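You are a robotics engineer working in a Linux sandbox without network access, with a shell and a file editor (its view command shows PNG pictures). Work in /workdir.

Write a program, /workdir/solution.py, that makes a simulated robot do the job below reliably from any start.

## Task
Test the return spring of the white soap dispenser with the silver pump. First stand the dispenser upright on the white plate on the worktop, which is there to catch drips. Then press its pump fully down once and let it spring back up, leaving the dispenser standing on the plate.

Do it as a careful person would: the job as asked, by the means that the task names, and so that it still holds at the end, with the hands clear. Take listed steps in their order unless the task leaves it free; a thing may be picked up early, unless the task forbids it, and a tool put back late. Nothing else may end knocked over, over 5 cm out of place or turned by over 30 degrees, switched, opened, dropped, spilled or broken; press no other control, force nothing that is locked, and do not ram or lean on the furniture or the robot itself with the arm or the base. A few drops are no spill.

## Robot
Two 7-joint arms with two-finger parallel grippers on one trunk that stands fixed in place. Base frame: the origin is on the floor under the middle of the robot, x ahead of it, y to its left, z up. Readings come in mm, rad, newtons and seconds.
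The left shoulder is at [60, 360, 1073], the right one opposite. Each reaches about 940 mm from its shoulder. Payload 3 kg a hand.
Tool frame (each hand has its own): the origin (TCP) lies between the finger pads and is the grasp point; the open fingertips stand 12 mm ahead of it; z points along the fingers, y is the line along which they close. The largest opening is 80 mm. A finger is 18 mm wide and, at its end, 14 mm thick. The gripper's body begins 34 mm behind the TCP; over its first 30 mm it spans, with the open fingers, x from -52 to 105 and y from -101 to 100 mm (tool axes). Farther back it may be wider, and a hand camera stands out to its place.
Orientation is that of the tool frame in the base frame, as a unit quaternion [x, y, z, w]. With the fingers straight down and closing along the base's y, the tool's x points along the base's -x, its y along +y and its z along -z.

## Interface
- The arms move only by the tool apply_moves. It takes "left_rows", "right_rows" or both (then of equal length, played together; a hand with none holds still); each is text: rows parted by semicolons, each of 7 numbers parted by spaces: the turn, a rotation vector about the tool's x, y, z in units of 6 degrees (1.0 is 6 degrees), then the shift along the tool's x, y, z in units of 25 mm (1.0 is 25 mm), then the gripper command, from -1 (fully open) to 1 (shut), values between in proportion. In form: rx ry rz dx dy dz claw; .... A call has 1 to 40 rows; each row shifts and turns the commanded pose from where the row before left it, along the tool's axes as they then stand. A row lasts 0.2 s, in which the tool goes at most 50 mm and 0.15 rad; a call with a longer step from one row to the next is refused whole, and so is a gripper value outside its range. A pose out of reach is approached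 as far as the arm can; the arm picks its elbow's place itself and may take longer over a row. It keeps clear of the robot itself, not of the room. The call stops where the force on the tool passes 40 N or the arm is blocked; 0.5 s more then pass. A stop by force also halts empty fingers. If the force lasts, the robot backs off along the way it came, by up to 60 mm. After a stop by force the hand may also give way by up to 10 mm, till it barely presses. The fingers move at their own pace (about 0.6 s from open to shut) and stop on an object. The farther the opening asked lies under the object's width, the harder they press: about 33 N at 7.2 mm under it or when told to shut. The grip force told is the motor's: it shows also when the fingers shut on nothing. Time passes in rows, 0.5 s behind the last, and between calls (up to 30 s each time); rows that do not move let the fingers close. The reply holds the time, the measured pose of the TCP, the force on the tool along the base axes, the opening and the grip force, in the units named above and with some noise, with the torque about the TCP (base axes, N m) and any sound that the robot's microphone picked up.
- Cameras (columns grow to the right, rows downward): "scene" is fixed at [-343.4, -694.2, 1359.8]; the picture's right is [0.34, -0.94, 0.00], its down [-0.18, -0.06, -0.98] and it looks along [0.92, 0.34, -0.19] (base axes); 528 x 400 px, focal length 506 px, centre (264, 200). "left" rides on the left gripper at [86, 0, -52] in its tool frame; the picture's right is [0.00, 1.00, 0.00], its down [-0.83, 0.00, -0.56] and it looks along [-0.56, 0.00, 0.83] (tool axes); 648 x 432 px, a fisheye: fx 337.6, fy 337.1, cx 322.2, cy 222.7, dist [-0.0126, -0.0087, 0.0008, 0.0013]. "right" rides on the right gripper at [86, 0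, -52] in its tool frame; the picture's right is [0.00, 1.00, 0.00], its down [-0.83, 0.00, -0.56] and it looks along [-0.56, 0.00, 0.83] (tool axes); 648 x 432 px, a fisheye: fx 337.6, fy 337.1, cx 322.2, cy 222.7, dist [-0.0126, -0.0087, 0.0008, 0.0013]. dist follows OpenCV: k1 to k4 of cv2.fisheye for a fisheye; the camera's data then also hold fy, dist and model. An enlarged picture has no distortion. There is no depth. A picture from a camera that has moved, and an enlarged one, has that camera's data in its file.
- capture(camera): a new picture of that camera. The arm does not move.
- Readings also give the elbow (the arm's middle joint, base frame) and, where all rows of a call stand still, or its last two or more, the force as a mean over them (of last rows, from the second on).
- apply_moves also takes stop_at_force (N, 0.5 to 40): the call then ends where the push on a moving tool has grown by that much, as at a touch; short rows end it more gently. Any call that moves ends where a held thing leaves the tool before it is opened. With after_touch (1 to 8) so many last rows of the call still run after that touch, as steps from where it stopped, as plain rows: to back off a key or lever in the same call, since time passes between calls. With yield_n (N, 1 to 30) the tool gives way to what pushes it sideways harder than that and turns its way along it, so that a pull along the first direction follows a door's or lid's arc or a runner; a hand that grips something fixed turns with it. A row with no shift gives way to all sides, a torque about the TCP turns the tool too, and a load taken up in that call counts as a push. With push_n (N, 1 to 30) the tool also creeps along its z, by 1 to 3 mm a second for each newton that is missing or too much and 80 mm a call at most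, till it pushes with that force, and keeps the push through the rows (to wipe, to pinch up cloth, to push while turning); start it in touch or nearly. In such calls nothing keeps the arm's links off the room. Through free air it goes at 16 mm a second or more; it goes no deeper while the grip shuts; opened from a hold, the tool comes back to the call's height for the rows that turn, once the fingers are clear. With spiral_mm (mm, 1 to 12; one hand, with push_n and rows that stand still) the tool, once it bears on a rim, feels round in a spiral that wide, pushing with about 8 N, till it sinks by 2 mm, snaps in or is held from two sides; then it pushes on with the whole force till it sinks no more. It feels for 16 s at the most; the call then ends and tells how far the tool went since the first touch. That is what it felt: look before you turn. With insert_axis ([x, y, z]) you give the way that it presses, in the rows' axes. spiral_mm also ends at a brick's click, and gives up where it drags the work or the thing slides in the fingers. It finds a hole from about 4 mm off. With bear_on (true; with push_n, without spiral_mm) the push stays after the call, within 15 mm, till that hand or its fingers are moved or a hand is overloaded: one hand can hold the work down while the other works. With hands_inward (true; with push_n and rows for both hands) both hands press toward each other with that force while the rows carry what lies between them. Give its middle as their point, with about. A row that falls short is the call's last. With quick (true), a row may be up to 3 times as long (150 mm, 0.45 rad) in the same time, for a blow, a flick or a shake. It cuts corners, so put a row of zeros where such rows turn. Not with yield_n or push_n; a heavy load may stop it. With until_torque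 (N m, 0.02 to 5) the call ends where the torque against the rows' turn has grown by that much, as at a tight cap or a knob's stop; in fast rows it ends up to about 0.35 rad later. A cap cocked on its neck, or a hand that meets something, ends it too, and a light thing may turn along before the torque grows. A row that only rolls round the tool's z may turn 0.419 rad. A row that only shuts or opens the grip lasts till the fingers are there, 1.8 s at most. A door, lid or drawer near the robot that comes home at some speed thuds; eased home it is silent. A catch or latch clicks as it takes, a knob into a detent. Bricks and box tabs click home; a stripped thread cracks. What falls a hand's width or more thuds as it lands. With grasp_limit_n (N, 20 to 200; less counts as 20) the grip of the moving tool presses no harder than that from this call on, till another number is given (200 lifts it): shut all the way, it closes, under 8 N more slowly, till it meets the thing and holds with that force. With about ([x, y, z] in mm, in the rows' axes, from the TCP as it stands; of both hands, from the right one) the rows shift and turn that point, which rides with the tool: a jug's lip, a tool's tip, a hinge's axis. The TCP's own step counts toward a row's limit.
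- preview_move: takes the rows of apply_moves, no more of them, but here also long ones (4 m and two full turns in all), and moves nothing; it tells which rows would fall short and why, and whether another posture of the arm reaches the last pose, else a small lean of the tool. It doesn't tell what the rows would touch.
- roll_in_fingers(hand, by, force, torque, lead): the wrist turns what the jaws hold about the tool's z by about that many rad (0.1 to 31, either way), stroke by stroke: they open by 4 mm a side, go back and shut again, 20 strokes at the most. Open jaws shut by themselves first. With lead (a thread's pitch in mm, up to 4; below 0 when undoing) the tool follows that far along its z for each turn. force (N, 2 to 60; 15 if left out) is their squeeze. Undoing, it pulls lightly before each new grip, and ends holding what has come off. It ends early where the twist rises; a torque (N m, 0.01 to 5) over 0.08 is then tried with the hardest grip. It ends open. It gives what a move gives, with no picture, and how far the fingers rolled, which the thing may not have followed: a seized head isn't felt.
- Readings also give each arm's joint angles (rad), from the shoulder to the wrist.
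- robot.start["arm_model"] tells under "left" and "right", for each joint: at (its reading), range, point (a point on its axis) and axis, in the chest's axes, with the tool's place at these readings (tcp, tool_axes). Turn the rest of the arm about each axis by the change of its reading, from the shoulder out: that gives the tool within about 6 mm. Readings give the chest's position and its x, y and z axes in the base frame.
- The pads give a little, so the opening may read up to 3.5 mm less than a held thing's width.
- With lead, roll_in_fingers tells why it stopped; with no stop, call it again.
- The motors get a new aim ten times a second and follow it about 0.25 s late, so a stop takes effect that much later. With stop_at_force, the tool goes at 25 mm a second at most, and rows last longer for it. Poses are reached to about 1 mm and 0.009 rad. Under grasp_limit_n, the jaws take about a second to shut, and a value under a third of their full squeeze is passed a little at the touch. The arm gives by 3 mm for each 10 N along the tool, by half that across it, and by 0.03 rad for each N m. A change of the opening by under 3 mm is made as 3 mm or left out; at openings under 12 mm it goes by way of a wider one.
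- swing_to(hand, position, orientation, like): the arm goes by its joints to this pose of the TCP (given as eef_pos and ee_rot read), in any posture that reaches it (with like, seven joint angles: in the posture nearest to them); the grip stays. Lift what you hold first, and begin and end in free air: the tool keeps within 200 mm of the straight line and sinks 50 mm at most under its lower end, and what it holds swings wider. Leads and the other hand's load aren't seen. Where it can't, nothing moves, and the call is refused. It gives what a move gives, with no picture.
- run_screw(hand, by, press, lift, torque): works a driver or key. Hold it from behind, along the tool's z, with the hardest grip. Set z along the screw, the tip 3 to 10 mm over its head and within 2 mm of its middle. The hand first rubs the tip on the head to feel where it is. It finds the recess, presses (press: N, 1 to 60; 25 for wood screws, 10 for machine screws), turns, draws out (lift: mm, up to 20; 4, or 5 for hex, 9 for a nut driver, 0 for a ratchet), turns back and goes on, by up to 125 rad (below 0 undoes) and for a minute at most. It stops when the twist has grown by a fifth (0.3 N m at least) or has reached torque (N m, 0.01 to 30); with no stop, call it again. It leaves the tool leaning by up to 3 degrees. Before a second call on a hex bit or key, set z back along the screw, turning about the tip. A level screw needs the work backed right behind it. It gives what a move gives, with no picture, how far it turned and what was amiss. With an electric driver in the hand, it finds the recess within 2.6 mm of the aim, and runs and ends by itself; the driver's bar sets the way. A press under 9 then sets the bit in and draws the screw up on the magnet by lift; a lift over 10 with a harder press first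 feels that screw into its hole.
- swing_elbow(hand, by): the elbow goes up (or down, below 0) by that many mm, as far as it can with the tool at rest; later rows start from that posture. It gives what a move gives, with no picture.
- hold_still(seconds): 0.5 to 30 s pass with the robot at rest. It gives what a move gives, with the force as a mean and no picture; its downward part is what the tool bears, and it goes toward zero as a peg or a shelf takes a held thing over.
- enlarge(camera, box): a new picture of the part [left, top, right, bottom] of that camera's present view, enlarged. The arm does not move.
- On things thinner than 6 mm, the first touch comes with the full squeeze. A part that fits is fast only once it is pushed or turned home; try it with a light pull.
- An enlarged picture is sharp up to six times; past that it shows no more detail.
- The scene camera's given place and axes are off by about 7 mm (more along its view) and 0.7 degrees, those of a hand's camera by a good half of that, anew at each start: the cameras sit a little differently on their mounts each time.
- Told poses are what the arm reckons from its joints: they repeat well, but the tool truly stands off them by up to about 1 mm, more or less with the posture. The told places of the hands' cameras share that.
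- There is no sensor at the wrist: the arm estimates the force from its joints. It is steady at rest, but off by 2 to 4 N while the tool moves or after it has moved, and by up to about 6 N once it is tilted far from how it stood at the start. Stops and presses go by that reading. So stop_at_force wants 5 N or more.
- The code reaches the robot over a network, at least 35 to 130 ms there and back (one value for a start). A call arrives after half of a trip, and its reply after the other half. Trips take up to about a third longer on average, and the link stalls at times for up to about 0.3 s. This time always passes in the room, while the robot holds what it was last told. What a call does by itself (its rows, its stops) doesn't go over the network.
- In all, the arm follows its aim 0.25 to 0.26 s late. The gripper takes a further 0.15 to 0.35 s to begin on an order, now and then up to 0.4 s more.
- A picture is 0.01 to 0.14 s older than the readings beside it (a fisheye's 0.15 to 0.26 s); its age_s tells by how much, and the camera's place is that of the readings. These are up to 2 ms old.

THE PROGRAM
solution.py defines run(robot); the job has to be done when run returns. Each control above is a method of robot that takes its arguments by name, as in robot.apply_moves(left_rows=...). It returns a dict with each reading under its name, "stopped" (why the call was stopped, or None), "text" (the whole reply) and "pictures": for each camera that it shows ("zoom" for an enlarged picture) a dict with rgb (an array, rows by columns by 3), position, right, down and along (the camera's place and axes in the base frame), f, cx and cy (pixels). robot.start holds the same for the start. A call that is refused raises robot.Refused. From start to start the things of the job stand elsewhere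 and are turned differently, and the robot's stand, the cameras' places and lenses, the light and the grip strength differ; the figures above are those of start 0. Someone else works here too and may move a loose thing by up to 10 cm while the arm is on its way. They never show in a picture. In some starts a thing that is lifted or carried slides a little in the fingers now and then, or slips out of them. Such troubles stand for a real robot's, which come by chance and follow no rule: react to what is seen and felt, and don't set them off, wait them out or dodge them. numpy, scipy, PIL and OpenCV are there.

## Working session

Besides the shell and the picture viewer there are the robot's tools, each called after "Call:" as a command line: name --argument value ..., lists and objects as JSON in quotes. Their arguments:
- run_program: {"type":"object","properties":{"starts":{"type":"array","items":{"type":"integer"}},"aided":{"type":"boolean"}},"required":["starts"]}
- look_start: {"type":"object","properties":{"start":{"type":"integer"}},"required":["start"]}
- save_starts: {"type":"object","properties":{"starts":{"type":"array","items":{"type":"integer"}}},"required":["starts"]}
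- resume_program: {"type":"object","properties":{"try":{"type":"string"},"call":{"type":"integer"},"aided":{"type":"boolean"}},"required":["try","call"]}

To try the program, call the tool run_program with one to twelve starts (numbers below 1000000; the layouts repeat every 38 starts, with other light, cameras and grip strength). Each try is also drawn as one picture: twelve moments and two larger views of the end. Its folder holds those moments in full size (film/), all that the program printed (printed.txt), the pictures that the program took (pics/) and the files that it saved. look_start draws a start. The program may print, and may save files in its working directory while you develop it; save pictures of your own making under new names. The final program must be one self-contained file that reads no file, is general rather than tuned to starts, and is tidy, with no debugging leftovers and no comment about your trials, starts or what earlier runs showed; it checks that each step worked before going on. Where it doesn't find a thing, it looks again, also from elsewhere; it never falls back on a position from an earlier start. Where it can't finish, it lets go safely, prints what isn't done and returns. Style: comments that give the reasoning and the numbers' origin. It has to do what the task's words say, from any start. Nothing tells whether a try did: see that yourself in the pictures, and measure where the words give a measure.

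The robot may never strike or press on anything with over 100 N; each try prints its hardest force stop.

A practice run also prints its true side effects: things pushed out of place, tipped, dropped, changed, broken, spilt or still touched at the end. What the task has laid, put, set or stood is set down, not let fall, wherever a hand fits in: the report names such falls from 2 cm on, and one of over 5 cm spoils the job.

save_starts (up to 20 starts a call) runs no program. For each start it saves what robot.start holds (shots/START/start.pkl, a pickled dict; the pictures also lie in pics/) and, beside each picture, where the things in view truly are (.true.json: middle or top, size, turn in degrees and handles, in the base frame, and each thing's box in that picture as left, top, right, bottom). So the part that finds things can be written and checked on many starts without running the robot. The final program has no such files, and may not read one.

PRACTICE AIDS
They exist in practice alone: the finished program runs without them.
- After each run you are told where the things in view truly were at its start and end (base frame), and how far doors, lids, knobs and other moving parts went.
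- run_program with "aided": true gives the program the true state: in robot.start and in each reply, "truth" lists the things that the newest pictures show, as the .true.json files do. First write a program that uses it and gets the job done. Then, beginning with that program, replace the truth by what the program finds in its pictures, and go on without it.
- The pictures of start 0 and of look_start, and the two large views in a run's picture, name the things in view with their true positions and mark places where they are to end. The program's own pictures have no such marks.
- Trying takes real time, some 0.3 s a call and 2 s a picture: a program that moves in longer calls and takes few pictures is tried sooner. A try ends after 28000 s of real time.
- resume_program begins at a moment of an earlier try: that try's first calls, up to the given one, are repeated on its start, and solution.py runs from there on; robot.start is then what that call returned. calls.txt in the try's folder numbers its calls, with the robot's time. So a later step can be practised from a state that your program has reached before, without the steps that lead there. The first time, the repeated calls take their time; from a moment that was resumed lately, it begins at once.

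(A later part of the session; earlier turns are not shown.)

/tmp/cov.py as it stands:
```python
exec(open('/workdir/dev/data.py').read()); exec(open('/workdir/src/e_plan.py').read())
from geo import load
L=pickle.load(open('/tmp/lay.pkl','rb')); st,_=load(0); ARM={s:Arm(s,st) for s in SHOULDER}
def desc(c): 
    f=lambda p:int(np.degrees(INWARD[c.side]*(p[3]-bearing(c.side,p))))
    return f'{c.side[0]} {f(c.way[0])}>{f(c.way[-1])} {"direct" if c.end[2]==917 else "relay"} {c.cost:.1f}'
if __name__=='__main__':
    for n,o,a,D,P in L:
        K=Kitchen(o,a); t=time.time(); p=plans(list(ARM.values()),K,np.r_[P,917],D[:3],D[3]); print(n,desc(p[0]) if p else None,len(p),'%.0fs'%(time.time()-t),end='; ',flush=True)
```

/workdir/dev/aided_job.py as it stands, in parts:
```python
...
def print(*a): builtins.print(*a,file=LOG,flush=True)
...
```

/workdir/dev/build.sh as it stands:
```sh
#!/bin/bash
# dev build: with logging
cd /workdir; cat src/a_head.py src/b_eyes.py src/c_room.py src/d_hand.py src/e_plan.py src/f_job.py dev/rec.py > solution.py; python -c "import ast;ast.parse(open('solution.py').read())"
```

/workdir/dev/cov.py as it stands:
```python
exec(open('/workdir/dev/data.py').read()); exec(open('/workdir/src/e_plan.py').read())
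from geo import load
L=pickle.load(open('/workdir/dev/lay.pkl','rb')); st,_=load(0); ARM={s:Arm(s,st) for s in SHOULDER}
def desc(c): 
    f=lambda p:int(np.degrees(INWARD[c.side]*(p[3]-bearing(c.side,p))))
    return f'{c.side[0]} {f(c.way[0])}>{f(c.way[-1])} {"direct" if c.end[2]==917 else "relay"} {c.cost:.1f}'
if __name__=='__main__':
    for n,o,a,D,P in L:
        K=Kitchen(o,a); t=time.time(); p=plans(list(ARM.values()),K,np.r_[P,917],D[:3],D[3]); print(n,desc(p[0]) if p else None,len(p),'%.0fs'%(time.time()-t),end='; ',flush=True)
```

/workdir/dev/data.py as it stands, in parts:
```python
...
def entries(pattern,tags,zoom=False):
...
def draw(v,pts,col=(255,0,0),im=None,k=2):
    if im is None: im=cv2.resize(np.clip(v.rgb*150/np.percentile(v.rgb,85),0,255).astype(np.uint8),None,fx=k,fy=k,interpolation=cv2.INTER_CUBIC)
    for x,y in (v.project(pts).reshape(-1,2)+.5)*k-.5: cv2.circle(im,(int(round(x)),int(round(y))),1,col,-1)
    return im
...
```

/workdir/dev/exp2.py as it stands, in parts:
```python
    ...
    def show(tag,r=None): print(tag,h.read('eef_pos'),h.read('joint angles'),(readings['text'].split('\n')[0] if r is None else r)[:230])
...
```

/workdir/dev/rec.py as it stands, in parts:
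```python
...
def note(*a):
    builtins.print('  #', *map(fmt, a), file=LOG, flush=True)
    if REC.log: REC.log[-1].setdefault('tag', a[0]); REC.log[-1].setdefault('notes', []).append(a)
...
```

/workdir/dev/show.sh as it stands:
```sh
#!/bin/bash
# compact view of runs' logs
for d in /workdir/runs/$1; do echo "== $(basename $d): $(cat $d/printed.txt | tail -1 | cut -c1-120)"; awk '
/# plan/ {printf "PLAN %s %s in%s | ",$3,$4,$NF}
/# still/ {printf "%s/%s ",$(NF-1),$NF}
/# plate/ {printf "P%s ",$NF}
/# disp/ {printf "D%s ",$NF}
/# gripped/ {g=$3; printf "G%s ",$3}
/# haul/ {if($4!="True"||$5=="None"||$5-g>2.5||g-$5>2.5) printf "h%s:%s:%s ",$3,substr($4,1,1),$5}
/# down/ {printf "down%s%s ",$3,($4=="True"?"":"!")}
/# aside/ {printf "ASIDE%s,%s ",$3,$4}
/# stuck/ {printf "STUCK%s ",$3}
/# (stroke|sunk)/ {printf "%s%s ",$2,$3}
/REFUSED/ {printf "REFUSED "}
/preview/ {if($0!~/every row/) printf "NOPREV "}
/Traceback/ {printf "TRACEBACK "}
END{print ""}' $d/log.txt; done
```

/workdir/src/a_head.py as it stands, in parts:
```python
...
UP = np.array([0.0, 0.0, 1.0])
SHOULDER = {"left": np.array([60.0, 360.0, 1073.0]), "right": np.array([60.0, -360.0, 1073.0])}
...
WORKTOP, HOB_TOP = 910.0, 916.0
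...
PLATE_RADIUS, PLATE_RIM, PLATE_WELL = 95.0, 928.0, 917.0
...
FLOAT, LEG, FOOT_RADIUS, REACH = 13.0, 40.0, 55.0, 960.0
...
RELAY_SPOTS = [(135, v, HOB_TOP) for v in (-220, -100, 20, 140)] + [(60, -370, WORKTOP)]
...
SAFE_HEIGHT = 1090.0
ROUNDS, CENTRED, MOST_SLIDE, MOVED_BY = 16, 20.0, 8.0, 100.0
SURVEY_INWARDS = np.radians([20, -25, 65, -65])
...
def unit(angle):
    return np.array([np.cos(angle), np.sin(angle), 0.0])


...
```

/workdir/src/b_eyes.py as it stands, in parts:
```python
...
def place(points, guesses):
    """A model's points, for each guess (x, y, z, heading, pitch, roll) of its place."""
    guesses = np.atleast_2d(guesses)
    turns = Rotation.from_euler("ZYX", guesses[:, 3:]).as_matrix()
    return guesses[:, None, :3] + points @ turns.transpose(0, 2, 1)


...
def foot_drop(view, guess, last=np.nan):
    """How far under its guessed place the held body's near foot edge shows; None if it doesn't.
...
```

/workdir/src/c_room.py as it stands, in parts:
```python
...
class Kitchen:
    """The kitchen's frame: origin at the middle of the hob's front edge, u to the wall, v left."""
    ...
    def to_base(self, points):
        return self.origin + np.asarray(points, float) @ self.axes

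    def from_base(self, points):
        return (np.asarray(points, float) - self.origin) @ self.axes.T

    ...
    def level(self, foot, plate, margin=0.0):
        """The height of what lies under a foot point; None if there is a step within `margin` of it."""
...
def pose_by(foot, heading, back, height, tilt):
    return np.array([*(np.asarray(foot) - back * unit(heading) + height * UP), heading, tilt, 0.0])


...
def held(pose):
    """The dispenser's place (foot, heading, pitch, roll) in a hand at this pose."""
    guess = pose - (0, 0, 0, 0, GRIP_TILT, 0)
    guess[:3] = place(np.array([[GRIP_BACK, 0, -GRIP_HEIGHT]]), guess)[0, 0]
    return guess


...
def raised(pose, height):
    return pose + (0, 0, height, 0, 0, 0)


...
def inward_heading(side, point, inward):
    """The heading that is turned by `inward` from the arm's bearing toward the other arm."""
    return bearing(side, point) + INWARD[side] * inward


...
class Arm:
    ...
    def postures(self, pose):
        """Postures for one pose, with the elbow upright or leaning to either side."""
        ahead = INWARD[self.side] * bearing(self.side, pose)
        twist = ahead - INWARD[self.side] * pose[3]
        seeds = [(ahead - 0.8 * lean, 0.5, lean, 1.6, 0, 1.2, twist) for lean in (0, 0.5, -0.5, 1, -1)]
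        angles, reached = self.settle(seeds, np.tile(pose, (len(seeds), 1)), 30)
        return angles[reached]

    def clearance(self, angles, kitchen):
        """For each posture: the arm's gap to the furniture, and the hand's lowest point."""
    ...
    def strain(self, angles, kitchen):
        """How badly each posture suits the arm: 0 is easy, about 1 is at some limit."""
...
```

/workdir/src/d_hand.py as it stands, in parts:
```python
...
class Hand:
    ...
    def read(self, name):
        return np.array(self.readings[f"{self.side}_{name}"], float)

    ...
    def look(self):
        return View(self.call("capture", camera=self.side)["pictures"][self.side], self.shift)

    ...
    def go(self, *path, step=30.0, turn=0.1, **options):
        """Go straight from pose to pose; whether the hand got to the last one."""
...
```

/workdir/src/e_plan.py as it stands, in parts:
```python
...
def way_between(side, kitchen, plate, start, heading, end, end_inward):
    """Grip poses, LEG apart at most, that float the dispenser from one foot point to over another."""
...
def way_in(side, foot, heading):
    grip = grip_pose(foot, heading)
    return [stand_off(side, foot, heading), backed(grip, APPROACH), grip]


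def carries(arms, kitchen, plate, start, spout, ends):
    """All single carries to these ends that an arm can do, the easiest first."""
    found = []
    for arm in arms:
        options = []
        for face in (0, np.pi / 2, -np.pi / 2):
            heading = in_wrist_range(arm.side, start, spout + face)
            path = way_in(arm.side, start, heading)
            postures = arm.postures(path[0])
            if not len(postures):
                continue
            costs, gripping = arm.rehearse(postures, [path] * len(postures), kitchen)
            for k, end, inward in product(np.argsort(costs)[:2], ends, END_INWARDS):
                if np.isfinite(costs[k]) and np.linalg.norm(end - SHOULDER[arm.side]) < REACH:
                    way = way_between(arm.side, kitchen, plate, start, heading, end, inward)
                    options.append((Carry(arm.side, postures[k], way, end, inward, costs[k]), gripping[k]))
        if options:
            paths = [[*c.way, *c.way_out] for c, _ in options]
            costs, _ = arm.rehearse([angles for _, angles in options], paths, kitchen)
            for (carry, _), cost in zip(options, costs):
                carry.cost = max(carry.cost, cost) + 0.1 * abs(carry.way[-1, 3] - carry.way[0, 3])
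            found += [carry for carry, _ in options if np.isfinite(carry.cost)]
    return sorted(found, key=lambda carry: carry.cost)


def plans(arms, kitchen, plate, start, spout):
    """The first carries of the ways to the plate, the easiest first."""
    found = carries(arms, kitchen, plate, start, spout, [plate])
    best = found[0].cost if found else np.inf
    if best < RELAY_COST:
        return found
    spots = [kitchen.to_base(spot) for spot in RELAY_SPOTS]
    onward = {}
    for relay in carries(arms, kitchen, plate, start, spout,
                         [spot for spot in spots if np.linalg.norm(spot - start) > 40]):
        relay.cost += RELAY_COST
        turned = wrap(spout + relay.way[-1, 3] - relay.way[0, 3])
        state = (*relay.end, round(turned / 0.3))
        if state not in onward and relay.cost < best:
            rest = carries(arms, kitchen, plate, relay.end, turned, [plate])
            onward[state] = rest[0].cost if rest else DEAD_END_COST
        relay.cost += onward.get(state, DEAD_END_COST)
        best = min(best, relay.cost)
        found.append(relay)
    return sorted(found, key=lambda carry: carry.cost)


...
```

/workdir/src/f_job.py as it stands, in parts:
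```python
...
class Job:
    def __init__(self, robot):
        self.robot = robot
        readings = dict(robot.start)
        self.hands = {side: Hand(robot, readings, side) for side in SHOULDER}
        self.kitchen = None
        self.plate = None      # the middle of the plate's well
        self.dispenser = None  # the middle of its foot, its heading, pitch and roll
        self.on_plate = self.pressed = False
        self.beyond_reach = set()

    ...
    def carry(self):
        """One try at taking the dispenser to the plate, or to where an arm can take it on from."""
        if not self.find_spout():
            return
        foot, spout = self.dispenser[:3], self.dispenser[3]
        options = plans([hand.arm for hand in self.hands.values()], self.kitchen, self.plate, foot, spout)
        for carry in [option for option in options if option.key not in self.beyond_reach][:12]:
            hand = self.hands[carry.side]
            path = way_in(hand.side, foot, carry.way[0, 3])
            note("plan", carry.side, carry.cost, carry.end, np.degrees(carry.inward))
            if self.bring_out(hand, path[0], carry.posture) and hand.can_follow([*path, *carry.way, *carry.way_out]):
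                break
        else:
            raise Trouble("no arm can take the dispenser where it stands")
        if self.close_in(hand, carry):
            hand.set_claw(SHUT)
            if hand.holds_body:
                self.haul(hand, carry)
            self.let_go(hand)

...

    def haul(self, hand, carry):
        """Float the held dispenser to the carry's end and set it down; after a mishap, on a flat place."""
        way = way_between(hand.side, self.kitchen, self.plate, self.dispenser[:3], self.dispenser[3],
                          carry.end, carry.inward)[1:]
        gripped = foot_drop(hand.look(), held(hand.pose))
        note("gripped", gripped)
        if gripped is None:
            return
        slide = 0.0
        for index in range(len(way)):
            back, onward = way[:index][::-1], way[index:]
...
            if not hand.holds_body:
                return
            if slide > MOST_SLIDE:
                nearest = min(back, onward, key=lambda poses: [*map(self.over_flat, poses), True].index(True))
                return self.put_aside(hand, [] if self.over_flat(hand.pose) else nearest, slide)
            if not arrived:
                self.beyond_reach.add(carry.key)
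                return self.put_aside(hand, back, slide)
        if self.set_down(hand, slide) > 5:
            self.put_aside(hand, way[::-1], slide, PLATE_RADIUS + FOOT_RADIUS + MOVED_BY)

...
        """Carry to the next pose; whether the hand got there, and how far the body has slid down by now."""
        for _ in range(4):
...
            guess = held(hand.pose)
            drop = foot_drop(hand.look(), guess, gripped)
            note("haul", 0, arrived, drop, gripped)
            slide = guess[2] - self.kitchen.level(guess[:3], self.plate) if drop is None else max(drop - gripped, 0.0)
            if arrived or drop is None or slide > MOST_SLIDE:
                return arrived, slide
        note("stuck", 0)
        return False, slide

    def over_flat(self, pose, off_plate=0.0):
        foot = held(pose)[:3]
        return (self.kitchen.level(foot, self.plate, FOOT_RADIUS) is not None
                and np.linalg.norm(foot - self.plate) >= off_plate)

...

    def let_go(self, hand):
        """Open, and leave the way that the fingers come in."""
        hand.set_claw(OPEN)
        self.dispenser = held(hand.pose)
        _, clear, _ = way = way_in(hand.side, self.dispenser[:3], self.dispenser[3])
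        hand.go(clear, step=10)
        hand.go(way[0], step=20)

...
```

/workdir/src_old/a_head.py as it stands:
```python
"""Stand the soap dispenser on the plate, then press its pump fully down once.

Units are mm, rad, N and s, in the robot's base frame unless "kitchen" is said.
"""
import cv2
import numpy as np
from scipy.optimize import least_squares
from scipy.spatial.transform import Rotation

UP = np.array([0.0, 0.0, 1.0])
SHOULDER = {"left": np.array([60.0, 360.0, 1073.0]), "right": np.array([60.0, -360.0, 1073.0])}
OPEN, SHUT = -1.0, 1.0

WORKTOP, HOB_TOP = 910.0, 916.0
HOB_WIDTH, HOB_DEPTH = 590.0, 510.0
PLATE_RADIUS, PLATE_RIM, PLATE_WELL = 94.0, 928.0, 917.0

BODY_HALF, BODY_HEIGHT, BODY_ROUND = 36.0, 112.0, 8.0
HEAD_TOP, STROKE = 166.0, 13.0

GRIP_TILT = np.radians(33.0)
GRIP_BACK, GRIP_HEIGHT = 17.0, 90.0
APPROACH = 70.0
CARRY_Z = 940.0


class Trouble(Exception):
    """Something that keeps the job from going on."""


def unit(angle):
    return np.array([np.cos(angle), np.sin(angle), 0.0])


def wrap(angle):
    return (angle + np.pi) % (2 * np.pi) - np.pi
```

```bash
cd /workdir && python - <<'EOF'
s=open('src/f_job.py').read()
a=s.index("    def haul(self"); b=s.index("    def let_go(self")
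new='''    def haul(self, hand, carry):
        """Float the held dispenser to the carry's end and set it down; after a mishap, on a flat place."""
        way = way_between(hand.side, self.kitchen, self.plate, self.dispenser[:3], self.dispenser[3],
                          carry.end, carry.inward)[1:]
        gripped = foot_drop(hand.look(), held(hand.pose))
        note("gripped", gripped)
        if gripped is None:
            return
        slide = 0.0
        for index in range(len(way)):
            arrived, slide = self.leg(hand, way[index], gripped, slide)
            back, onward = way[:index][::-1], way[index:]
            if not hand.holds_body:
                return
            if slide > MOST_SLIDE:
                nearest = min(back, onward, key=lambda poses: [*map(self.over_flat, poses), True].index(True))
                return self.put_aside(hand, [] if self.over_flat(hand.pose) else nearest, slide)
            if not arrived:
                self.spent.add(carry.key)
                return self.put_aside(hand, back, slide)
        if carry.end is not self.plate:
            self.spent.add(carry.key)
        if self.set_down(hand, slide) > 5 and self.slide(hand, gripped) < slide + 3:
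            self.put_aside(hand, way[::-1], slide, PLATE_RADIUS + FOOT_RADIUS + MOVED_BY)

    def slide(self, hand, gripped):
        """How far the body has slid down in the fingers; with its foot out of sight, all the way."""
        guess = held(hand.pose)
        drop = foot_drop(hand.look(), guess, gripped)
        note("haul", 0, not hand.touched, drop, gripped)
        if drop is None:
            return max(guess[2] - self.kitchen.level(guess[:3], self.plate), FLOAT)
        return max(drop - gripped, 0.0)

    def leg(self, hand, pose, gripped, slide):
        """Carry to the next pose; whether the hand got there, and how far the body has slid by now."""
        for _ in range(4):
            arrived = hand.go(raised(pose, slide), step=5, turn=0.03, stop_at_force=6)
            slide = self.slide(hand, gripped)
            if arrived or slide > MOST_SLIDE:
                break
        else:
            note("stuck", 0)
        return arrived, slide

    def over_flat(self, pose, off_plate=0.0):
        foot = held(pose)[:3]
        return (self.kitchen.level(foot, self.plate, FOOT_RADIUS) is not None
                and np.linalg.norm(foot - self.plate) >= off_plate)

    def put_aside(self, hand, poses, slide, off_plate=0.0):
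        """Follow these poses to the first flat place, and set the dispenser down there."""
        note("aside", len(poses), slide)
        for pose in poses:
            pose = raised(pose, max(slide - MOST_SLIDE, 0))
            for goal in (raised(hand.pose, max(pose[2] - hand.pose[2], 0)), pose):
                hand.go(goal, step=8, turn=0.05)
                if not hand.holds_body:
                    return
            if self.over_flat(pose, off_plate) and np.isfinite(self.set_down(hand, slide)):
                return
        self.set_down(hand, slide)

    def set_down(self, hand, slide=0.0):
        """Lower the dispenser till it bears; how much too high that was (infinite if it didn't bear)."""
        foot = held(hand.pose)[:3]
        expected = hand.pose[2] + self.kitchen.level(foot, self.plate) + slide - foot[2]
        lowest = raised(hand.pose, WORKTOP - 6 - foot[2])
        for _ in range(3):
            hand.go(lowest, step=3, stop_at_force=7)
            if hand.pose[2] < expected + 4:
                break
        note("down", hand.pose[2] - expected, hand.touched)
        return hand.pose[2] - expected if hand.touched else np.inf

'''
s=s[:a]+new+s[b:]
s=s.replace("beyond_reach","spent")
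s=s.replace('''        options = plans([hand.arm for hand in self.hands.values()], self.kitchen, self.plate, foot, spout)
        for carry in [option for option in options if option.key not in self.spent][:12]:''','''        arms = [hand.arm for hand in self.hands.values()]
        for carry in plans(arms, self.kitchen, self.plate, foot, spout, self.spent)[:12]:''')
open('src/f_job.py','w').write(s)
s=open('src/e_plan.py').read()
s=s.replace("def carries(arms, kitchen, plate, start, spout, ends):","def carries(arms, kitchen, plate, start, spout, ends, spent):")
s=s.replace("if np.isfinite(carry.cost)]","if np.isfinite(carry.cost) and carry.key not in spent]")
s=s.replace("def plans(arms, kitchen, plate, start, spout):","def plans(arms, kitchen, plate, start, spout, spent=()):")
s=s.replace("spout, [plate])","spout, [plate], spent)").replace("turned, [plate])","turned, [plate], spent)")
s=s.replace('''    spots = [kitchen.to_base(spot) for spot in RELAY_SPOTS]
''','''    spots = [spot for spot in kitchen.to_base(RELAY_SPOTS) if np.linalg.norm(spot - start) > 40]
''').replace('''spout,
                         [spot for spot in spots if np.linalg.norm(spot - start) > 40]):''','''spout, spots, spent):''')
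open('src/e_plan.py','w').write(s)
s=open('src/a_head.py').read()
s=s.replace("= 16, 20.0","= 30, 20.0")
open('src/a_head.py','w').write(s)
s=open('dev/show.sh').read()
s=s.replace('''/# haul/ {if($4!="True"||$5=="None"||$5-g>2.5||g-$5>2.5) printf "h%s:%s:%s ",$3,substr($4,1,1),$5}''','''/# haul/ {n++; if($5=="None"||$5-g>2.5||g-$5>2.5) printf "h%s:%s ",n,$5}''').replace("/# gripped/ {g=$3;","/# gripped/ {g=$3; n=0;").replace('''/# still/ {printf "%s/%s ",$(NF-1),$NF}''','''/# still/ {if($(NF-1)<0.3||$(NF-1)-$NF<0.1) printf "%s/%s ",$(NF-1),$NF}''').replace('''/# plate/ {printf "P%s ",$NF}''','''/# plate/ {if($NF<0.4) printf "P%s ",$NF}''').replace('''/# disp/ {printf "D%s ",$NF}''','''/# disp/ {if($NF<0.42) printf "D%s ",$NF}''').replace('printf "down%s%s ",$3,','printf "down%s%s(%s) ",$3,').replace('"":"!")}','"":"!"),n}')
open('dev/show.sh','w').write(s)
EOF
dev/build.sh; sed -n '/^def plans/,/^def presses/p' src/e_plan.py
```

```text
def plans(arms, kitchen, plate, start, spout, spent=()):
    """The first carries of the ways to the plate, the easiest first."""
    found = carries(arms, kitchen, plate, start, spout, [plate], spent)
    best = found[0].cost if found else np.inf
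    if best < RELAY_COST:
        return found
    spots = [spot for spot in kitchen.to_base(RELAY_SPOTS) if np.linalg.norm(spot - start) > 40]
    onward = {}
    for relay in carries(arms, kitchen, plate, start, spout, spots, spent):
        relay.cost += RELAY_COST
        turned = wrap(spout + relay.way[-1, 3] - relay.way[0, 3])
        state = (*relay.end, round(turned / 0.3))
        if state not in onward and relay.cost < best:
            rest = carries(arms, kitchen, plate, relay.end, turned, [plate], spent)
            onward[state] = rest[0].cost if rest else DEAD_END_COST
        relay.cost += onward.get(state, DEAD_END_COST)
        best = min(best, relay.cost)
        found.append(relay)
    return sorted(found, key=lambda carry: carry.cost)


def presses(arm, kitchen, foot):
```

Call:
run_program --starts '[48,43,42,44,45,46,52,53]' --aided true

```text
start 48: the program ran to its end; ended at 58 s after 31 calls; force stops 0; side effects: none; picture: runs/016_start48/film.png
truly, at the start (base frame, mm): soap dispenser middle [904.0, 158.0, 974.0], turned 39.0 degrees; side plate middle [170.0, 729.0, 919.0], turned -44.0 degrees; soap pump middle [912.0, 148.0, 1067.0], slid to -0.0 (shut 0.0, open 13.0); hob minus key middle [628.0, 235.0, 916.0], slid to -0.0 (shut 0.0, open 2.0); hob plus key middle [656.0, 206.0, 916.0], slid to -0.0 (shut 0.0, open 2.0); back right ring key middle [571.0, 291.0, 916.0], slid to -0.0 (shut 0.0, open 2.0); hob power key middle [699.0, 164.0, 916.0], slid to -0.0 (shut 0.0, open 2.0); back left ring key middle [536.0, 327.0, 916.0], slid to -0.0 (shut 0.0, open 2.0); front left ring key middle [465.0, 397.0, 916.0], slid to -0.0 (shut 0.0, open 2.0)
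truly, at the end (base frame, mm): soap dispenser middle [962.0, 178.0, 974.0], turned 37.0 degrees; side plate middle [170.0, 729.0, 919.0], turned -44.0 degrees; soap pump middle [969.0, 168.0, 1067.0], slid to -0.0 (shut 0.0, open 13.0); front left ring key middle [465.0, 397.0, 916.0], slid to -0.0 (shut 0.0, open 2.0); front right ring key middle [501.0, 362.0, 916.0], slid to -0.0 (shut 0.0, open 2.0); back left ring key middle [536.0, 327.0, 916.0], slid to -0.0 (shut 0.0, open 2.0); back right ring key middle [571.0, 291.0, 916.0], slid to -0.0 (shut 0.0, open 2.0)
truly, parts that move: soap pump slides from 0 (shut) to 13 (open) mm: -0 at the start, -0 to -0 on the way, -0 at the end; hob minus key slides from 0 (shut) to 2 (open) mm: -0 at the start, -0 to -0 on the way, -0 at the end; hob plus key slides from 0 (shut) to 2 (open) mm: -0 at the start, -0 to -0 on the way, -0 at the end; back right ring key slides from 0 (shut) to 2 (open) mm: -0 at the start, -0 to -0 on the way, -0 at the end; hob power key slides from 0 (shut) to 2 (open) mm: -0 at the start, -0 to -0 on the way, -0 at the end; back left ring key slides from 0 (shut) to 2 (open) mm: -0 at the start, -0 to -0 on the way, -0 at the end; front left ring key slides from 0 (shut) to 2 (open) mm: -0 at the start, -0 to -0 on the way, -0 at the end; kettle lid turns from 0 (shut) to 80 (open) degrees: -0 at the start, -0 to -0 on the way, -0 at the end
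Not done: standing the dispenser on the plate and pressing the pump: no arm can take the dispenser where it stands.

start 43: the program ran to its end; ended at 341 s after 221 calls; force stops 0; side effects: none; picture: runs/016_start43/film.png
truly, at the start (base frame, mm): soap dispenser middle [834.0, -65.0, 974.0], turned 100.0 degrees; side plate middle [166.0, 701.0, 919.0], turned -36.0 degrees; soap pump middle [846.0, -63.0, 1067.0], slid to -0.0 (shut 0.0, open 13.0)
truly, at the end (base frame, mm): soap dispenser middle [164.0, 699.0, 981.0], turned -133.0 degrees; side plate middle [166.0, 701.0, 919.0], turned -36.0 degrees; soap pump middle [155.0, 707.0, 1074.0], slid to -0.0 (shut 0.0, open 13.0); front left ring key middle [465.0, 397.0, 916.0], slid to -0.0 (shut 0.0, open 2.0); front right ring key middle [501.0, 362.0, 916.0], slid to -0.0 (shut 0.0, open 2.0); back left ring key middle [536.0, 327.0, 916.0], slid to -0.0 (shut 0.0, open 2.0); back right ring key middle [571.0, 291.0, 916.0], slid to -0.0 (shut 0.0, open 2.0)
truly, parts that move: soap pump slides from 0 (shut) to 13 (open) mm: -0 at the start, -0 to 13 on the way, -0 at the end; microwave start key slides from 0 (shut) to 2 (open) mm: -0 at the start, -0 to -0 on the way, -0 at the end; microwave stop key slides from 0 (shut) to 2 (open) mm: -0 at the start, -0 to -0 on the way, -0 at the end; kettle lid turns from 0 (shut) to 80 (open) degrees: -0 at the start, -0 to -0 on the way, -0 at the end; front left ring key slides from 0 (shut) to 2 (open) mm: -0 at the start, -0 to -0 on the way, -0 at the end; front right ring key slides from 0 (shut) to 2 (open) mm: -0 at the start, -0 to -0 on the way, -0 at the end; back left ring key slides from 0 (shut) to 2 (open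) mm: -0 at the start, -0 to -0 on the way, -0 at the end; back right ring key slides from 0 (shut) to 2 (open) mm: -0 at the start, -0 to -0 on the way, -0 at the end
Done: the dispenser stands on the plate; its pump was pressed once and sprang back.

start 42: the program ran to its end; ended at 188 s after 129 calls; force stops 0; side effects: none; picture: runs/016_start42/film.png
truly, at the start (base frame, mm): soap dispenser middle [743.0, -764.0, 974.0], turned -14.0 degrees; side plate middle [712.0, 224.0, 919.0], turned 147.0 degrees; soap pump middle [740.0, -776.0, 1067.0], slid to -0.0 (shut 0.0, open 13.0); hob power key middle [610.0, -378.0, 916.0], slid to -0.0 (shut 0.0, open 2.0); front right ring key middle [610.0, -98.0, 916.0], slid to -0.0 (shut 0.0, open 2.0); front left ring key middle [610.0, -48.0, 916.0], slid to -0.0 (shut 0.0, open 2.0); back left ring key middle [610.0, -148.0, 916.0], slid to -0.0 (shut 0.0, open 2.0); hob plus key middle [610.0, -318.0, 916.0], slid to -0.0 (shut 0.0, open 2.0); back right ring key middle [610.0, -198.0, 916.0], slid to -0.0 (shut 0.0, open 2.0); hob minus key middle [610.0, -278.0, 916.0], slid to -0.0 (shut 0.0, open 2.0)
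truly, at the end (base frame, mm): soap dispenser middle [711.0, 227.0, 981.0], turned 62.0 degrees; side plate middle [712.0, 224.0, 919.0], turned 147.0 degrees; soap pump middle [722.0, 221.0, 1074.0], slid to -0.0 (shut 0.0, open 13.0)
truly, parts that move: soap pump slides from 0 (shut) to 13 (open) mm: -0 at the start, -0 to 13 on the way, -0 at the end; hob power key slides from 0 (shut) to 2 (open) mm: -0 at the start, -0 to -0 on the way, -0 at the end; front right ring key slides from 0 (shut) to 2 (open) mm: -0 at the start, -0 to -0 on the way, -0 at the end; front left ring key slides from 0 (shut) to 2 (open) mm: -0 at the start, -0 to -0 on the way, -0 at the end; back left ring key slides from 0 (shut) to 2 (open) mm: -0 at the start, -0 to -0 on the way, -0 at the end; hob plus key slides from 0 (shut) to 2 (open) mm: -0 at the start, -0 to -0 on the way, -0 at the end; back right ring key slides from 0 (shut) to 2 (open) mm: -0 at the start, -0 to -0 on the way, -0 at the end; hob minus key slides from 0 (shut) to 2 (open) mm: -0 at the start, -0 to -0 on the way, -0 at the end
Done: the dispenser stands on the plate; its pump was pressed once and sprang back.

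start 44: the program ran to its end; ended at 186 s after 132 calls; force stops 0; side effects: none; picture: runs/016_start44/film.png
truly, at the start (base frame, mm): soap dispenser middle [676.0, -730.0, 974.0], turned 100.0 degrees; side plate middle [643.0, 329.0, 919.0], turned 43.0 degrees; soap pump middle [688.0, -728.0, 1067.0], slid to -0.0 (shut 0.0, open 13.0); front left ring key middle [610.0, -48.0, 916.0], slid to -0.0 (shut 0.0, open 2.0); front right ring key middle [610.0, -98.0, 916.0], slid to -0.0 (shut 0.0, open 2.0); back left ring key middle [610.0, -148.0, 916.0], slid to -0.0 (shut 0.0, open 2.0); back right ring key middle [610.0, -198.0, 916.0], slid to -0.0 (shut 0.0, open 2.0); hob minus key middle [610.0, -278.0, 916.0], slid to -0.0 (shut 0.0, open 2.0)
truly, at the end (base frame, mm): soap dispenser middle [639.0, 329.0, 981.0], turned 159.0 degrees; side plate middle [643.0, 329.0, 919.0], turned 43.0 degrees; soap pump middle [644.0, 340.0, 1074.0], slid to -0.0 (shut 0.0, open 13.0)
truly, parts that move: soap pump slides from 0 (shut) to 13 (open) mm: -0 at the start, -0 to 13 on the way, -0 at the end; front left ring key slides from 0 (shut) to 2 (open) mm: -0 at the start, -0 to -0 on the way, -0 at the end; front right ring key slides from 0 (shut) to 2 (open) mm: -0 at the start, -0 to -0 on the way, -0 at the end; back left ring key slides from 0 (shut) to 2 (open) mm: -0 at the start, -0 to -0 on the way, -0 at the end; back right ring key slides from 0 (shut) to 2 (open) mm: -0 at the start, -0 to -0 on the way, -0 at the end; hob minus key slides from 0 (shut) to 2 (open) mm: -0 at the start, -0 to -0 on the way, -0 at the end; kettle lid turns from 0 (shut) to 80 (open) degrees: -0 at the start, -0 to -0 on the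 way, -0 at the end; hob power key slides from 0 (shut) to 2 (open) mm: -0 at the start, -0 to -0 on the way, -0 at the end
Done: the dispenser stands on the plate; its pump was pressed once and sprang back.

start 45: the program ran to its end; ended at 187 s after 133 calls; force stops 0; side effects: none; picture: runs/016_start45/film.png
truly, at the start (base frame, mm): soap dispenser middle [738.0, -678.0, 974.0], turned 30.0 degrees; side plate middle [666.0, 350.0, 919.0], turned -39.0 degrees; soap pump middle [744.0, -688.0, 1067.0], slid to -0.0 (shut 0.0, open 13.0); front left ring key middle [660.0, -48.0, 916.0], slid to -0.0 (shut 0.0, open 2.0); front right ring key middle [660.0, -98.0, 916.0], slid to -0.0 (shut 0.0, open 2.0); back left ring key middle [660.0, -148.0, 916.0], slid to -0.0 (shut 0.0, open 2.0)
truly, at the end (base frame, mm): soap dispenser middle [667.0, 352.0, 981.0], turned 70.0 degrees; side plate middle [666.0, 350.0, 919.0], turned -39.0 degrees; soap pump middle [678.0, 348.0, 1074.0], slid to -0.0 (shut 0.0, open 13.0)
truly, parts that move: soap pump slides from 0 (shut) to 13 (open) mm: -0 at the start, -0 to 13 on the way, -0 at the end; front left ring key slides from 0 (shut) to 2 (open) mm: -0 at the start, -0 to -0 on the way, -0 at the end; front right ring key slides from 0 (shut) to 2 (open) mm: -0 at the start, -0 to -0 on the way, -0 at the end; back left ring key slides from 0 (shut) to 2 (open) mm: -0 at the start, -0 to -0 on the way, -0 at the end; kettle lid turns from 0 (shut) to 80 (open) degrees: -0 at the start, -0 to -0 on the way, -0 at the end; microwave time dial turns from 0 (shut) to 240 (open) degrees: 0 at the start, 0 to 0 on the way, 0 at the end; hob power key slides from 0 (shut) to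 2 (open) mm: -0 at the start, -0 to -0 on the way, -0 at the end; cutlery drawer slides from 0 (shut) to 404 (open) mm: 0 at the start, 0 to 0 on the way, 0 at the end
Done: the dispenser stands on the plate; its pump was pressed once and sprang back.

start 46: the program ran to its end; ended at 177 s after 123 calls; force stops 0; side effects: none; picture: runs/016_start46/film.png
truly, at the start (base frame, mm): soap dispenser middle [724.0, -661.0, 974.0], turned 28.0 degrees; side plate middle [673.0, 207.0, 919.0], turned 168.0 degrees; soap pump middle [730.0, -672.0, 1067.0], slid to -0.0 (shut 0.0, open 13.0)
truly, at the end (base frame, mm): soap dispenser middle [672.0, 205.0, 981.0], turned 63.0 degrees; side plate middle [673.0, 207.0, 919.0], turned 168.0 degrees; soap pump middle [683.0, 200.0, 1074.0], slid to -0.0 (shut 0.0, open 13.0)
truly, parts that move: soap pump slides from 0 (shut) to 13 (open) mm: -0 at the start, -0 to 13 on the way, -0 at the end; kettle lid turns from 0 (shut) to 80 (open) degrees: -0 at the start, -0 to -0 on the way, -0 at the end; hob power key slides from 0 (shut) to 2 (open) mm: -0 at the start, -0 to -0 on the way, -0 at the end; hob plus key slides from 0 (shut) to 2 (open) mm: -0 at the start, -0 to -0 on the way, -0 at the end; hob minus key slides from 0 (shut) to 2 (open) mm: -0 at the start, -0 to -0 on the way, -0 at the end; back right ring key slides from 0 (shut) to 2 (open) mm: -0 at the start, -0 to -0 on the way, -0 at the end; back left ring key slides from 0 (shut) to 2 (open) mm: -0 at the start, -0 to -0 on the way, -0 at the end; front right ring key slides from 0 (shut) to 2 (open) mm: -0 at the start, -0 to -0 on the way, -0 at the end
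Done: the dispenser stands on the plate; its pump was pressed once and sprang back.

start 52: the program ran to its end; ended at 184 s after 123 calls; force stops 0; side effects: none; picture: runs/016_start52/film.png
truly, at the start (base frame, mm): soap dispenser middle [784.0, -620.0, 974.0], turned -69.0 degrees; side plate middle [663.0, 225.0, 919.0], turned 174.0 degrees; soap pump middle [773.0, -624.0, 1067.0], slid to -0.0 (shut 0.0, open 13.0); front left ring key middle [660.0, -48.0, 916.0], slid to -0.0 (shut 0.0, open 2.0); front right ring key middle [660.0, -98.0, 916.0], slid to -0.0 (shut 0.0, open 2.0); back left ring key middle [660.0, -148.0, 916.0], slid to -0.0 (shut 0.0, open 2.0)
truly, at the end (base frame, mm): soap dispenser middle [662.0, 223.0, 981.0], turned 4.0 degrees; side plate middle [663.0, 225.0, 919.0], turned 174.0 degrees; soap pump middle [663.0, 212.0, 1074.0], slid to -0.0 (shut 0.0, open 13.0)
truly, parts that move: soap pump slides from 0 (shut) to 13 (open) mm: -0 at the start, -0 to 13 on the way, -0 at the end; front left ring key slides from 0 (shut) to 2 (open) mm: -0 at the start, -0 to -0 on the way, -0 at the end; front right ring key slides from 0 (shut) to 2 (open) mm: -0 at the start, -0 to -0 on the way, -0 at the end; back left ring key slides from 0 (shut) to 2 (open) mm: -0 at the start, -0 to -0 on the way, -0 at the end; kettle lid turns from 0 (shut) to 80 (open) degrees: -0 at the start, -0 to -0 on the way, -0 at the end; hob power key slides from 0 (shut) to 2 (open) mm: -0 at the start, -0 to -0 on the way, -0 at the end; hob plus key slides from 0 (shut) to 2 (open) mm: -0 at the start, -0 to -0 on the way, -0 at the end; cutlery drawer slides from 0 (shut) to 404 (open) mm: 0 at the start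, 0 to 0 on the way, 0 at the end
Done: the dispenser stands on the plate; its pump was pressed once and sprang back.

start 53: the program ran to its end; ended at 65 s after 34 calls; force stops 0; side effects: none; picture: runs/016_start53/film.png
truly, at the start (base frame, mm): soap dispenser middle [687.0, -721.0, 974.0], turned -130.0 degrees; side plate middle [632.0, 269.0, 919.0], turned -31.0 degrees; soap pump middle [678.0, -713.0, 1067.0], slid to -0.0 (shut 0.0, open 13.0)
truly, at the end (base frame, mm): soap dispenser middle [777.0, -753.0, 974.0], turned -126.0 degrees; side plate middle [632.0, 269.0, 919.0], turned -31.0 degrees; soap pump middle [768.0, -746.0, 1067.0], slid to -0.0 (shut 0.0, open 13.0)
truly, parts that move: soap pump slides from 0 (shut) to 13 (open) mm: -0 at the start, -0 to -0 on the way, -0 at the end; kettle lid turns from 0 (shut) to 80 (open) degrees: -0 at the start, -0 to -0 on the way, -0 at the end; hob power key slides from 0 (shut) to 2 (open) mm: -0 at the start, -0 to -0 on the way, -0 at the end; hob plus key slides from 0 (shut) to 2 (open) mm: -0 at the start, -0 to -0 on the way, -0 at the end; cutlery drawer slides from 0 (shut) to 404 (open) mm: 0 at the start, 0 to 0 on the way, 0 at the end; right browning dial turns from 0 (shut) to 180 (open) degrees: 60 at the start, 60 to 60 on the way, 60 at the end; left browning dial turns from 0 (shut) to 180 (open) degrees: 60 at the start, 60 to 60 on the way, 60 at the end; right toaster cancel key slides from 0 (shut) to 2 (open) mm: -0 at the start, -0 to -0 on the way, -0 at the end
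Not done: standing the dispenser on the plate and pressing the pump: no arm can take the dispenser where it stands.
```

```bash
cd /workdir/dev && dev=1; ./show.sh '016*' | cut -c1-700; grep "# still" ../runs/016_start48/log.txt | tail -1; cat > t_far.py <<'EOF'
__name__='x'
exec(open('/workdir/dev/cov.py').read())
A=ARM['left']
print(A.points.round(), A.tcp.round(), A.at)
for tilt,z,back in((33,86,17),(40,86,17),(28,92,25),(22,98,25),(33,159,24),(25,159,26),(20,159,5),(10,159,5),(20,124,5),(58,159,5)):
    out=[]
    for inw in(-60,-45,-30,-15,0,15,30,45,60):
        r=1020
        while r>700:
            f=SHOULDER['left']*(1,1,0)+r*unit(-.3)+910*UP
            q=A.postures(pose_by(f,inward_heading('left',f,np.radians(inw)),back,z,np.radians(tilt)))
            if len(q): break
            r-=3
        out.append(r)
    print(tilt,z,back,out)
EOF
python t_far.py
```

```text
== 016_start42: Done: the dispenser stands on the plate; its pump was pressed once and sprang back.
PLAN right 0.45 in20.00 | G0.00 down-0.12(27) stroke13.29 sunk-2.00 
== 016_start43: Done: the dispenser stands on the plate; its pump was pressed once and sprang back.
D0.35 PLAN left 4.38 in-65.00 | G0.50 down0.35(9) PLAN left 4.08 in20.00 | G-0.25 h1:15.25 ASIDE0,15.50 down-1.08(1) PLAN left 2.52 in-65.00 | G1.25 h1:16.75 ASIDE0,15.50 down-1.50(1) PLAN left 2.53 in-65.00 | G0.50 down-0.37(22) stroke14.14 sunk-1.00 
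== 016_start44: Done: the dispenser stands on the plate; its pump was pressed once and sprang back.
PLAN right 0.42 in20.00 | G1.00 down0.06(30) stroke13.64 sunk-2.00 
== 016_start45: Done: the dispenser stands on the plate; its pump was pressed once and sprang back.
PLAN right 0.70 in20.00 | G-0.50 down-0.68(30) stroke13.14 sunk-1.00 
== 016_start46: Done: the dispenser stands on the plate; its pump was pressed once and sprang back.
PLAN right 0.38 in20.00 | G0.25 down-0.30(26) stroke13.29 sunk1.00 
== 016_start48: Not done: standing the dispenser on the plate and pressing the pump: no arm can take the dispenser where it stands.
PLAN left 2.25 in-65.00 | 0.15/0.50 D0.21 
== 016_start52: Done: the dispenser stands on the plate; its pump was pressed once and sprang back.
PLAN right 0.81 in-40.00 | G0.25 down-0.44(25) stroke13.24 sunk-1.00 
== 016_start53: Not done: standing the dispenser on the plate and pressing the pump: no arm can take the dispenser where it stands.
PLAN right 0.35 in20.00 | 0.10/0.35 D0.07 
  # still [964.9, 179.0, 910.0, 38.1, 0.0, 0.0] 0.58 0.23
[[  60.  360. 1073.]
 [  60.  360. 1073.]
 [  77.  346. 1388.]
 [ 138.  291. 1383.]
 [ 420.   36. 1482.]
 [ 420.   36. 1482.]
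 [ 485.  -24. 1375.]] [ 485.  -24. 1275.] [ 0.69  0.07  0.05  1.46 -0.    1.61  0.74]
33 86 17 [882, 921, 945, 954, 957, 954, 945, 921, 882]
40 86 17 [879, 912, 936, 948, 951, 948, 936, 912, 879]
28 92 25 [888, 930, 954, 966, 966, 966, 954, 930, 888]
22 98 25 [891, 933, 957, 966, 966, 966, 957, 933, 891]
33 159 24 [879, 921, 948, 960, 966, 960, 948, 921, 879]
25 159 26 [888, 930, 957, 969, 972, 969, 957, 930, 888]
20 159 5 [882, 921, 942, 951, 951, 951, 942, 921, 882]
10 159 5 [888, 924, 945, 948, 942, 948, 945, 924, 888]
20 124 5 [885, 921, 942, 948, 948, 948, 942, 921, 885]
58 159 5 [840, 867, 885, 894, 900, 894, 885, 867, 840]
```

```bash
cd /workdir/dev && cat > t_far.py <<'EOF'
__name__='x'
exec(open('/workdir/dev/cov.py').read())
n,o,a,D,P=L[10]; K=Kitchen(o,a); d=np.array([964.9,179,910.]); print(K.from_base(d))
A=ARM['left']
for p in way_in('left',d,np.radians(-51.9)):
    q=A.postures(p); print(p[:3],len(q),q[:1],A.strain(q,K) if len(q) else '', A.clearance(q,K) if len(q) else '')
EOF
python t_far.py; cat > t_zoom.py <<'EOF'
exec(open('/workdir/dev/data.py').read())
ims=[]
for e in entries('016_start4[24]',None,zoom=True):
    v=e['view']; im=np.clip(v.rgb*150/np.percentile(v.rgb,85),0,255).astype(np.uint8); ims.append(cv2.resize(im,(430,430)))
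cv2.imwrite('/workdir/pics/z.png',np.hstack(ims[:2]+ims[4:5])[...,::-1])
EOF
python t_zoom.py
```

```text
[ 237.67 -382.14  910.  ]
[ 824.2   263.54 1128.  ] 5 [[-0.16  0.45  0.25  1.51  0.7   0.77 -1.28]] [0.2 0.2 0.2 0.2 0.2] (array([19.06, 19.06, 19.07, 19.06, 19.06]), array([1088.91, 1088.91, 1088.91, 1088.91, 1088.91]))
[ 918.19  238.58 1034.12] 5 [[-0.2   0.91  0.44  1.12  0.73  0.63 -1.43]] [inf inf inf inf inf] (array([-26., -26., -26., -26., -26.]), array([971.49, 971.49, 971.49, 971.49, 971.49]))
[954.41 192.38 996.  ] 5 [[-0.04  1.21  0.4   0.66  0.59  0.7  -1.27]] [inf inf inf inf inf] (array([-24.12, -24.14, -24.09, -24.13, -24.16]), array([933.35, 933.36, 933.35, 933.35, 933.36]))
```

View /workdir/pics/z.png

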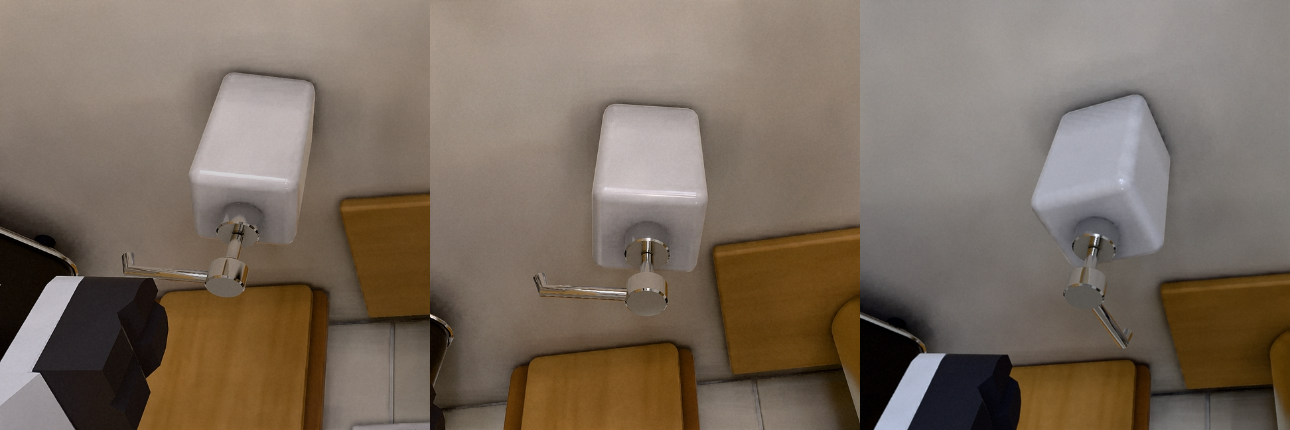

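```bash
cd /workdir/dev && cat > t_obs.py <<'EOF'
exec(open('/workdir/dev/data.py').read())
ims=[]
def boxpts(K,b):
    P=[]
    for u in b[0:2]:
        for v in b[2:4]:
            P+=list(np.linspace((u,v,910),(u,v,b[5]),30))
    for z in(910,b[5]):
        for u in b[0:2]: P+=list(np.linspace((u,b[2],z),(u,b[3],z),30))
        for v in b[2:4]: P+=list(np.linspace((b[0],v,z),(b[1],v,z),30))
    return K.to_base(np.array(P))
E=[e for e in entries('016_start48',('disp','close'))]+[e for e in entries('016_start53',('disp',))]
for e in (E[1],E[-1]):
    v=e['view'];K=e['K']; im=None
    for b,c in zip(([330,505,-470,-170,0,1240],[285,505,-560,-310,0,928]),((255,0,0),(0,255,0))): im=draw(v,boxpts(K,b),c,im,k=1.2)
    ims.append(im[::-1,::-1])
cv2.imwrite('/workdir/pics/z.png',np.hstack(ims)[...,::-1])
EOF
python t_obs.py
```

```text
(no output)
```

View /workdir/pics/z.png

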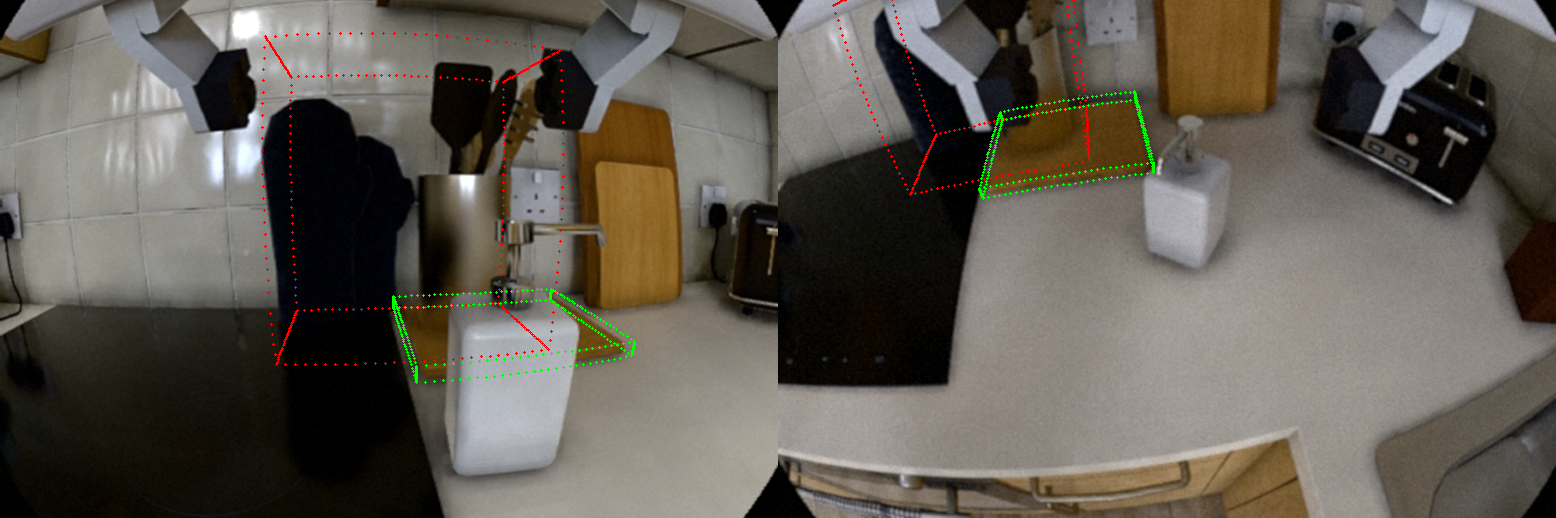

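```bash
cd /workdir/dev && cat > t_obs.py <<'EOF'
exec(open('/workdir/dev/data.py').read())
E=[e for e in entries('016_start48',('disp','close'))]
E2=[e for e in entries('016_start4[46]',('disp','close'))]
def plan(e,z):
    u,v=np.meshgrid(np.arange(560,260,-1.),np.arange(-130,-560,-1.),indexing='ij')
    im=e['view'].read(e['view'].rgb,e['K'].to_base(np.stack([u,v,0*u+z],-1)))
    im=np.nan_to_num(im); im=(255*np.clip(im/np.percentile(e['view'].rgb,92),0,1)**.6).astype(np.uint8).copy()
    for uu in range(300,560,50): cv2.line(im,(0,560-uu),(430,560-uu),(255,0,0),1); cv2.putText(im,str(uu),(0,558-uu),0,.4,(0,255,0))
    for vv in range(-150,-560,-50): cv2.line(im,(-130-vv,0),(-130-vv,300),(255,0,0),1); cv2.putText(im,str(vv),(-130-vv,295),0,.4,(0,255,0))
    return im
rows=[np.hstack([plan(e,z) for e in (E[1],E[0],E2[0])]) for z in(924,1075)]
print([e['K'].from_base(e['view'].position).round() for e in (E[1],E[0],E2[0])])
cv2.imwrite('/workdir/pics/z.png',np.vstack(rows)[...,::-1])
EOF
python t_obs.py
```

```text
[array([ -48., -256., 1101.]), array([   8., -110., 1272.]), array([-137., -453., 1268.])]
```

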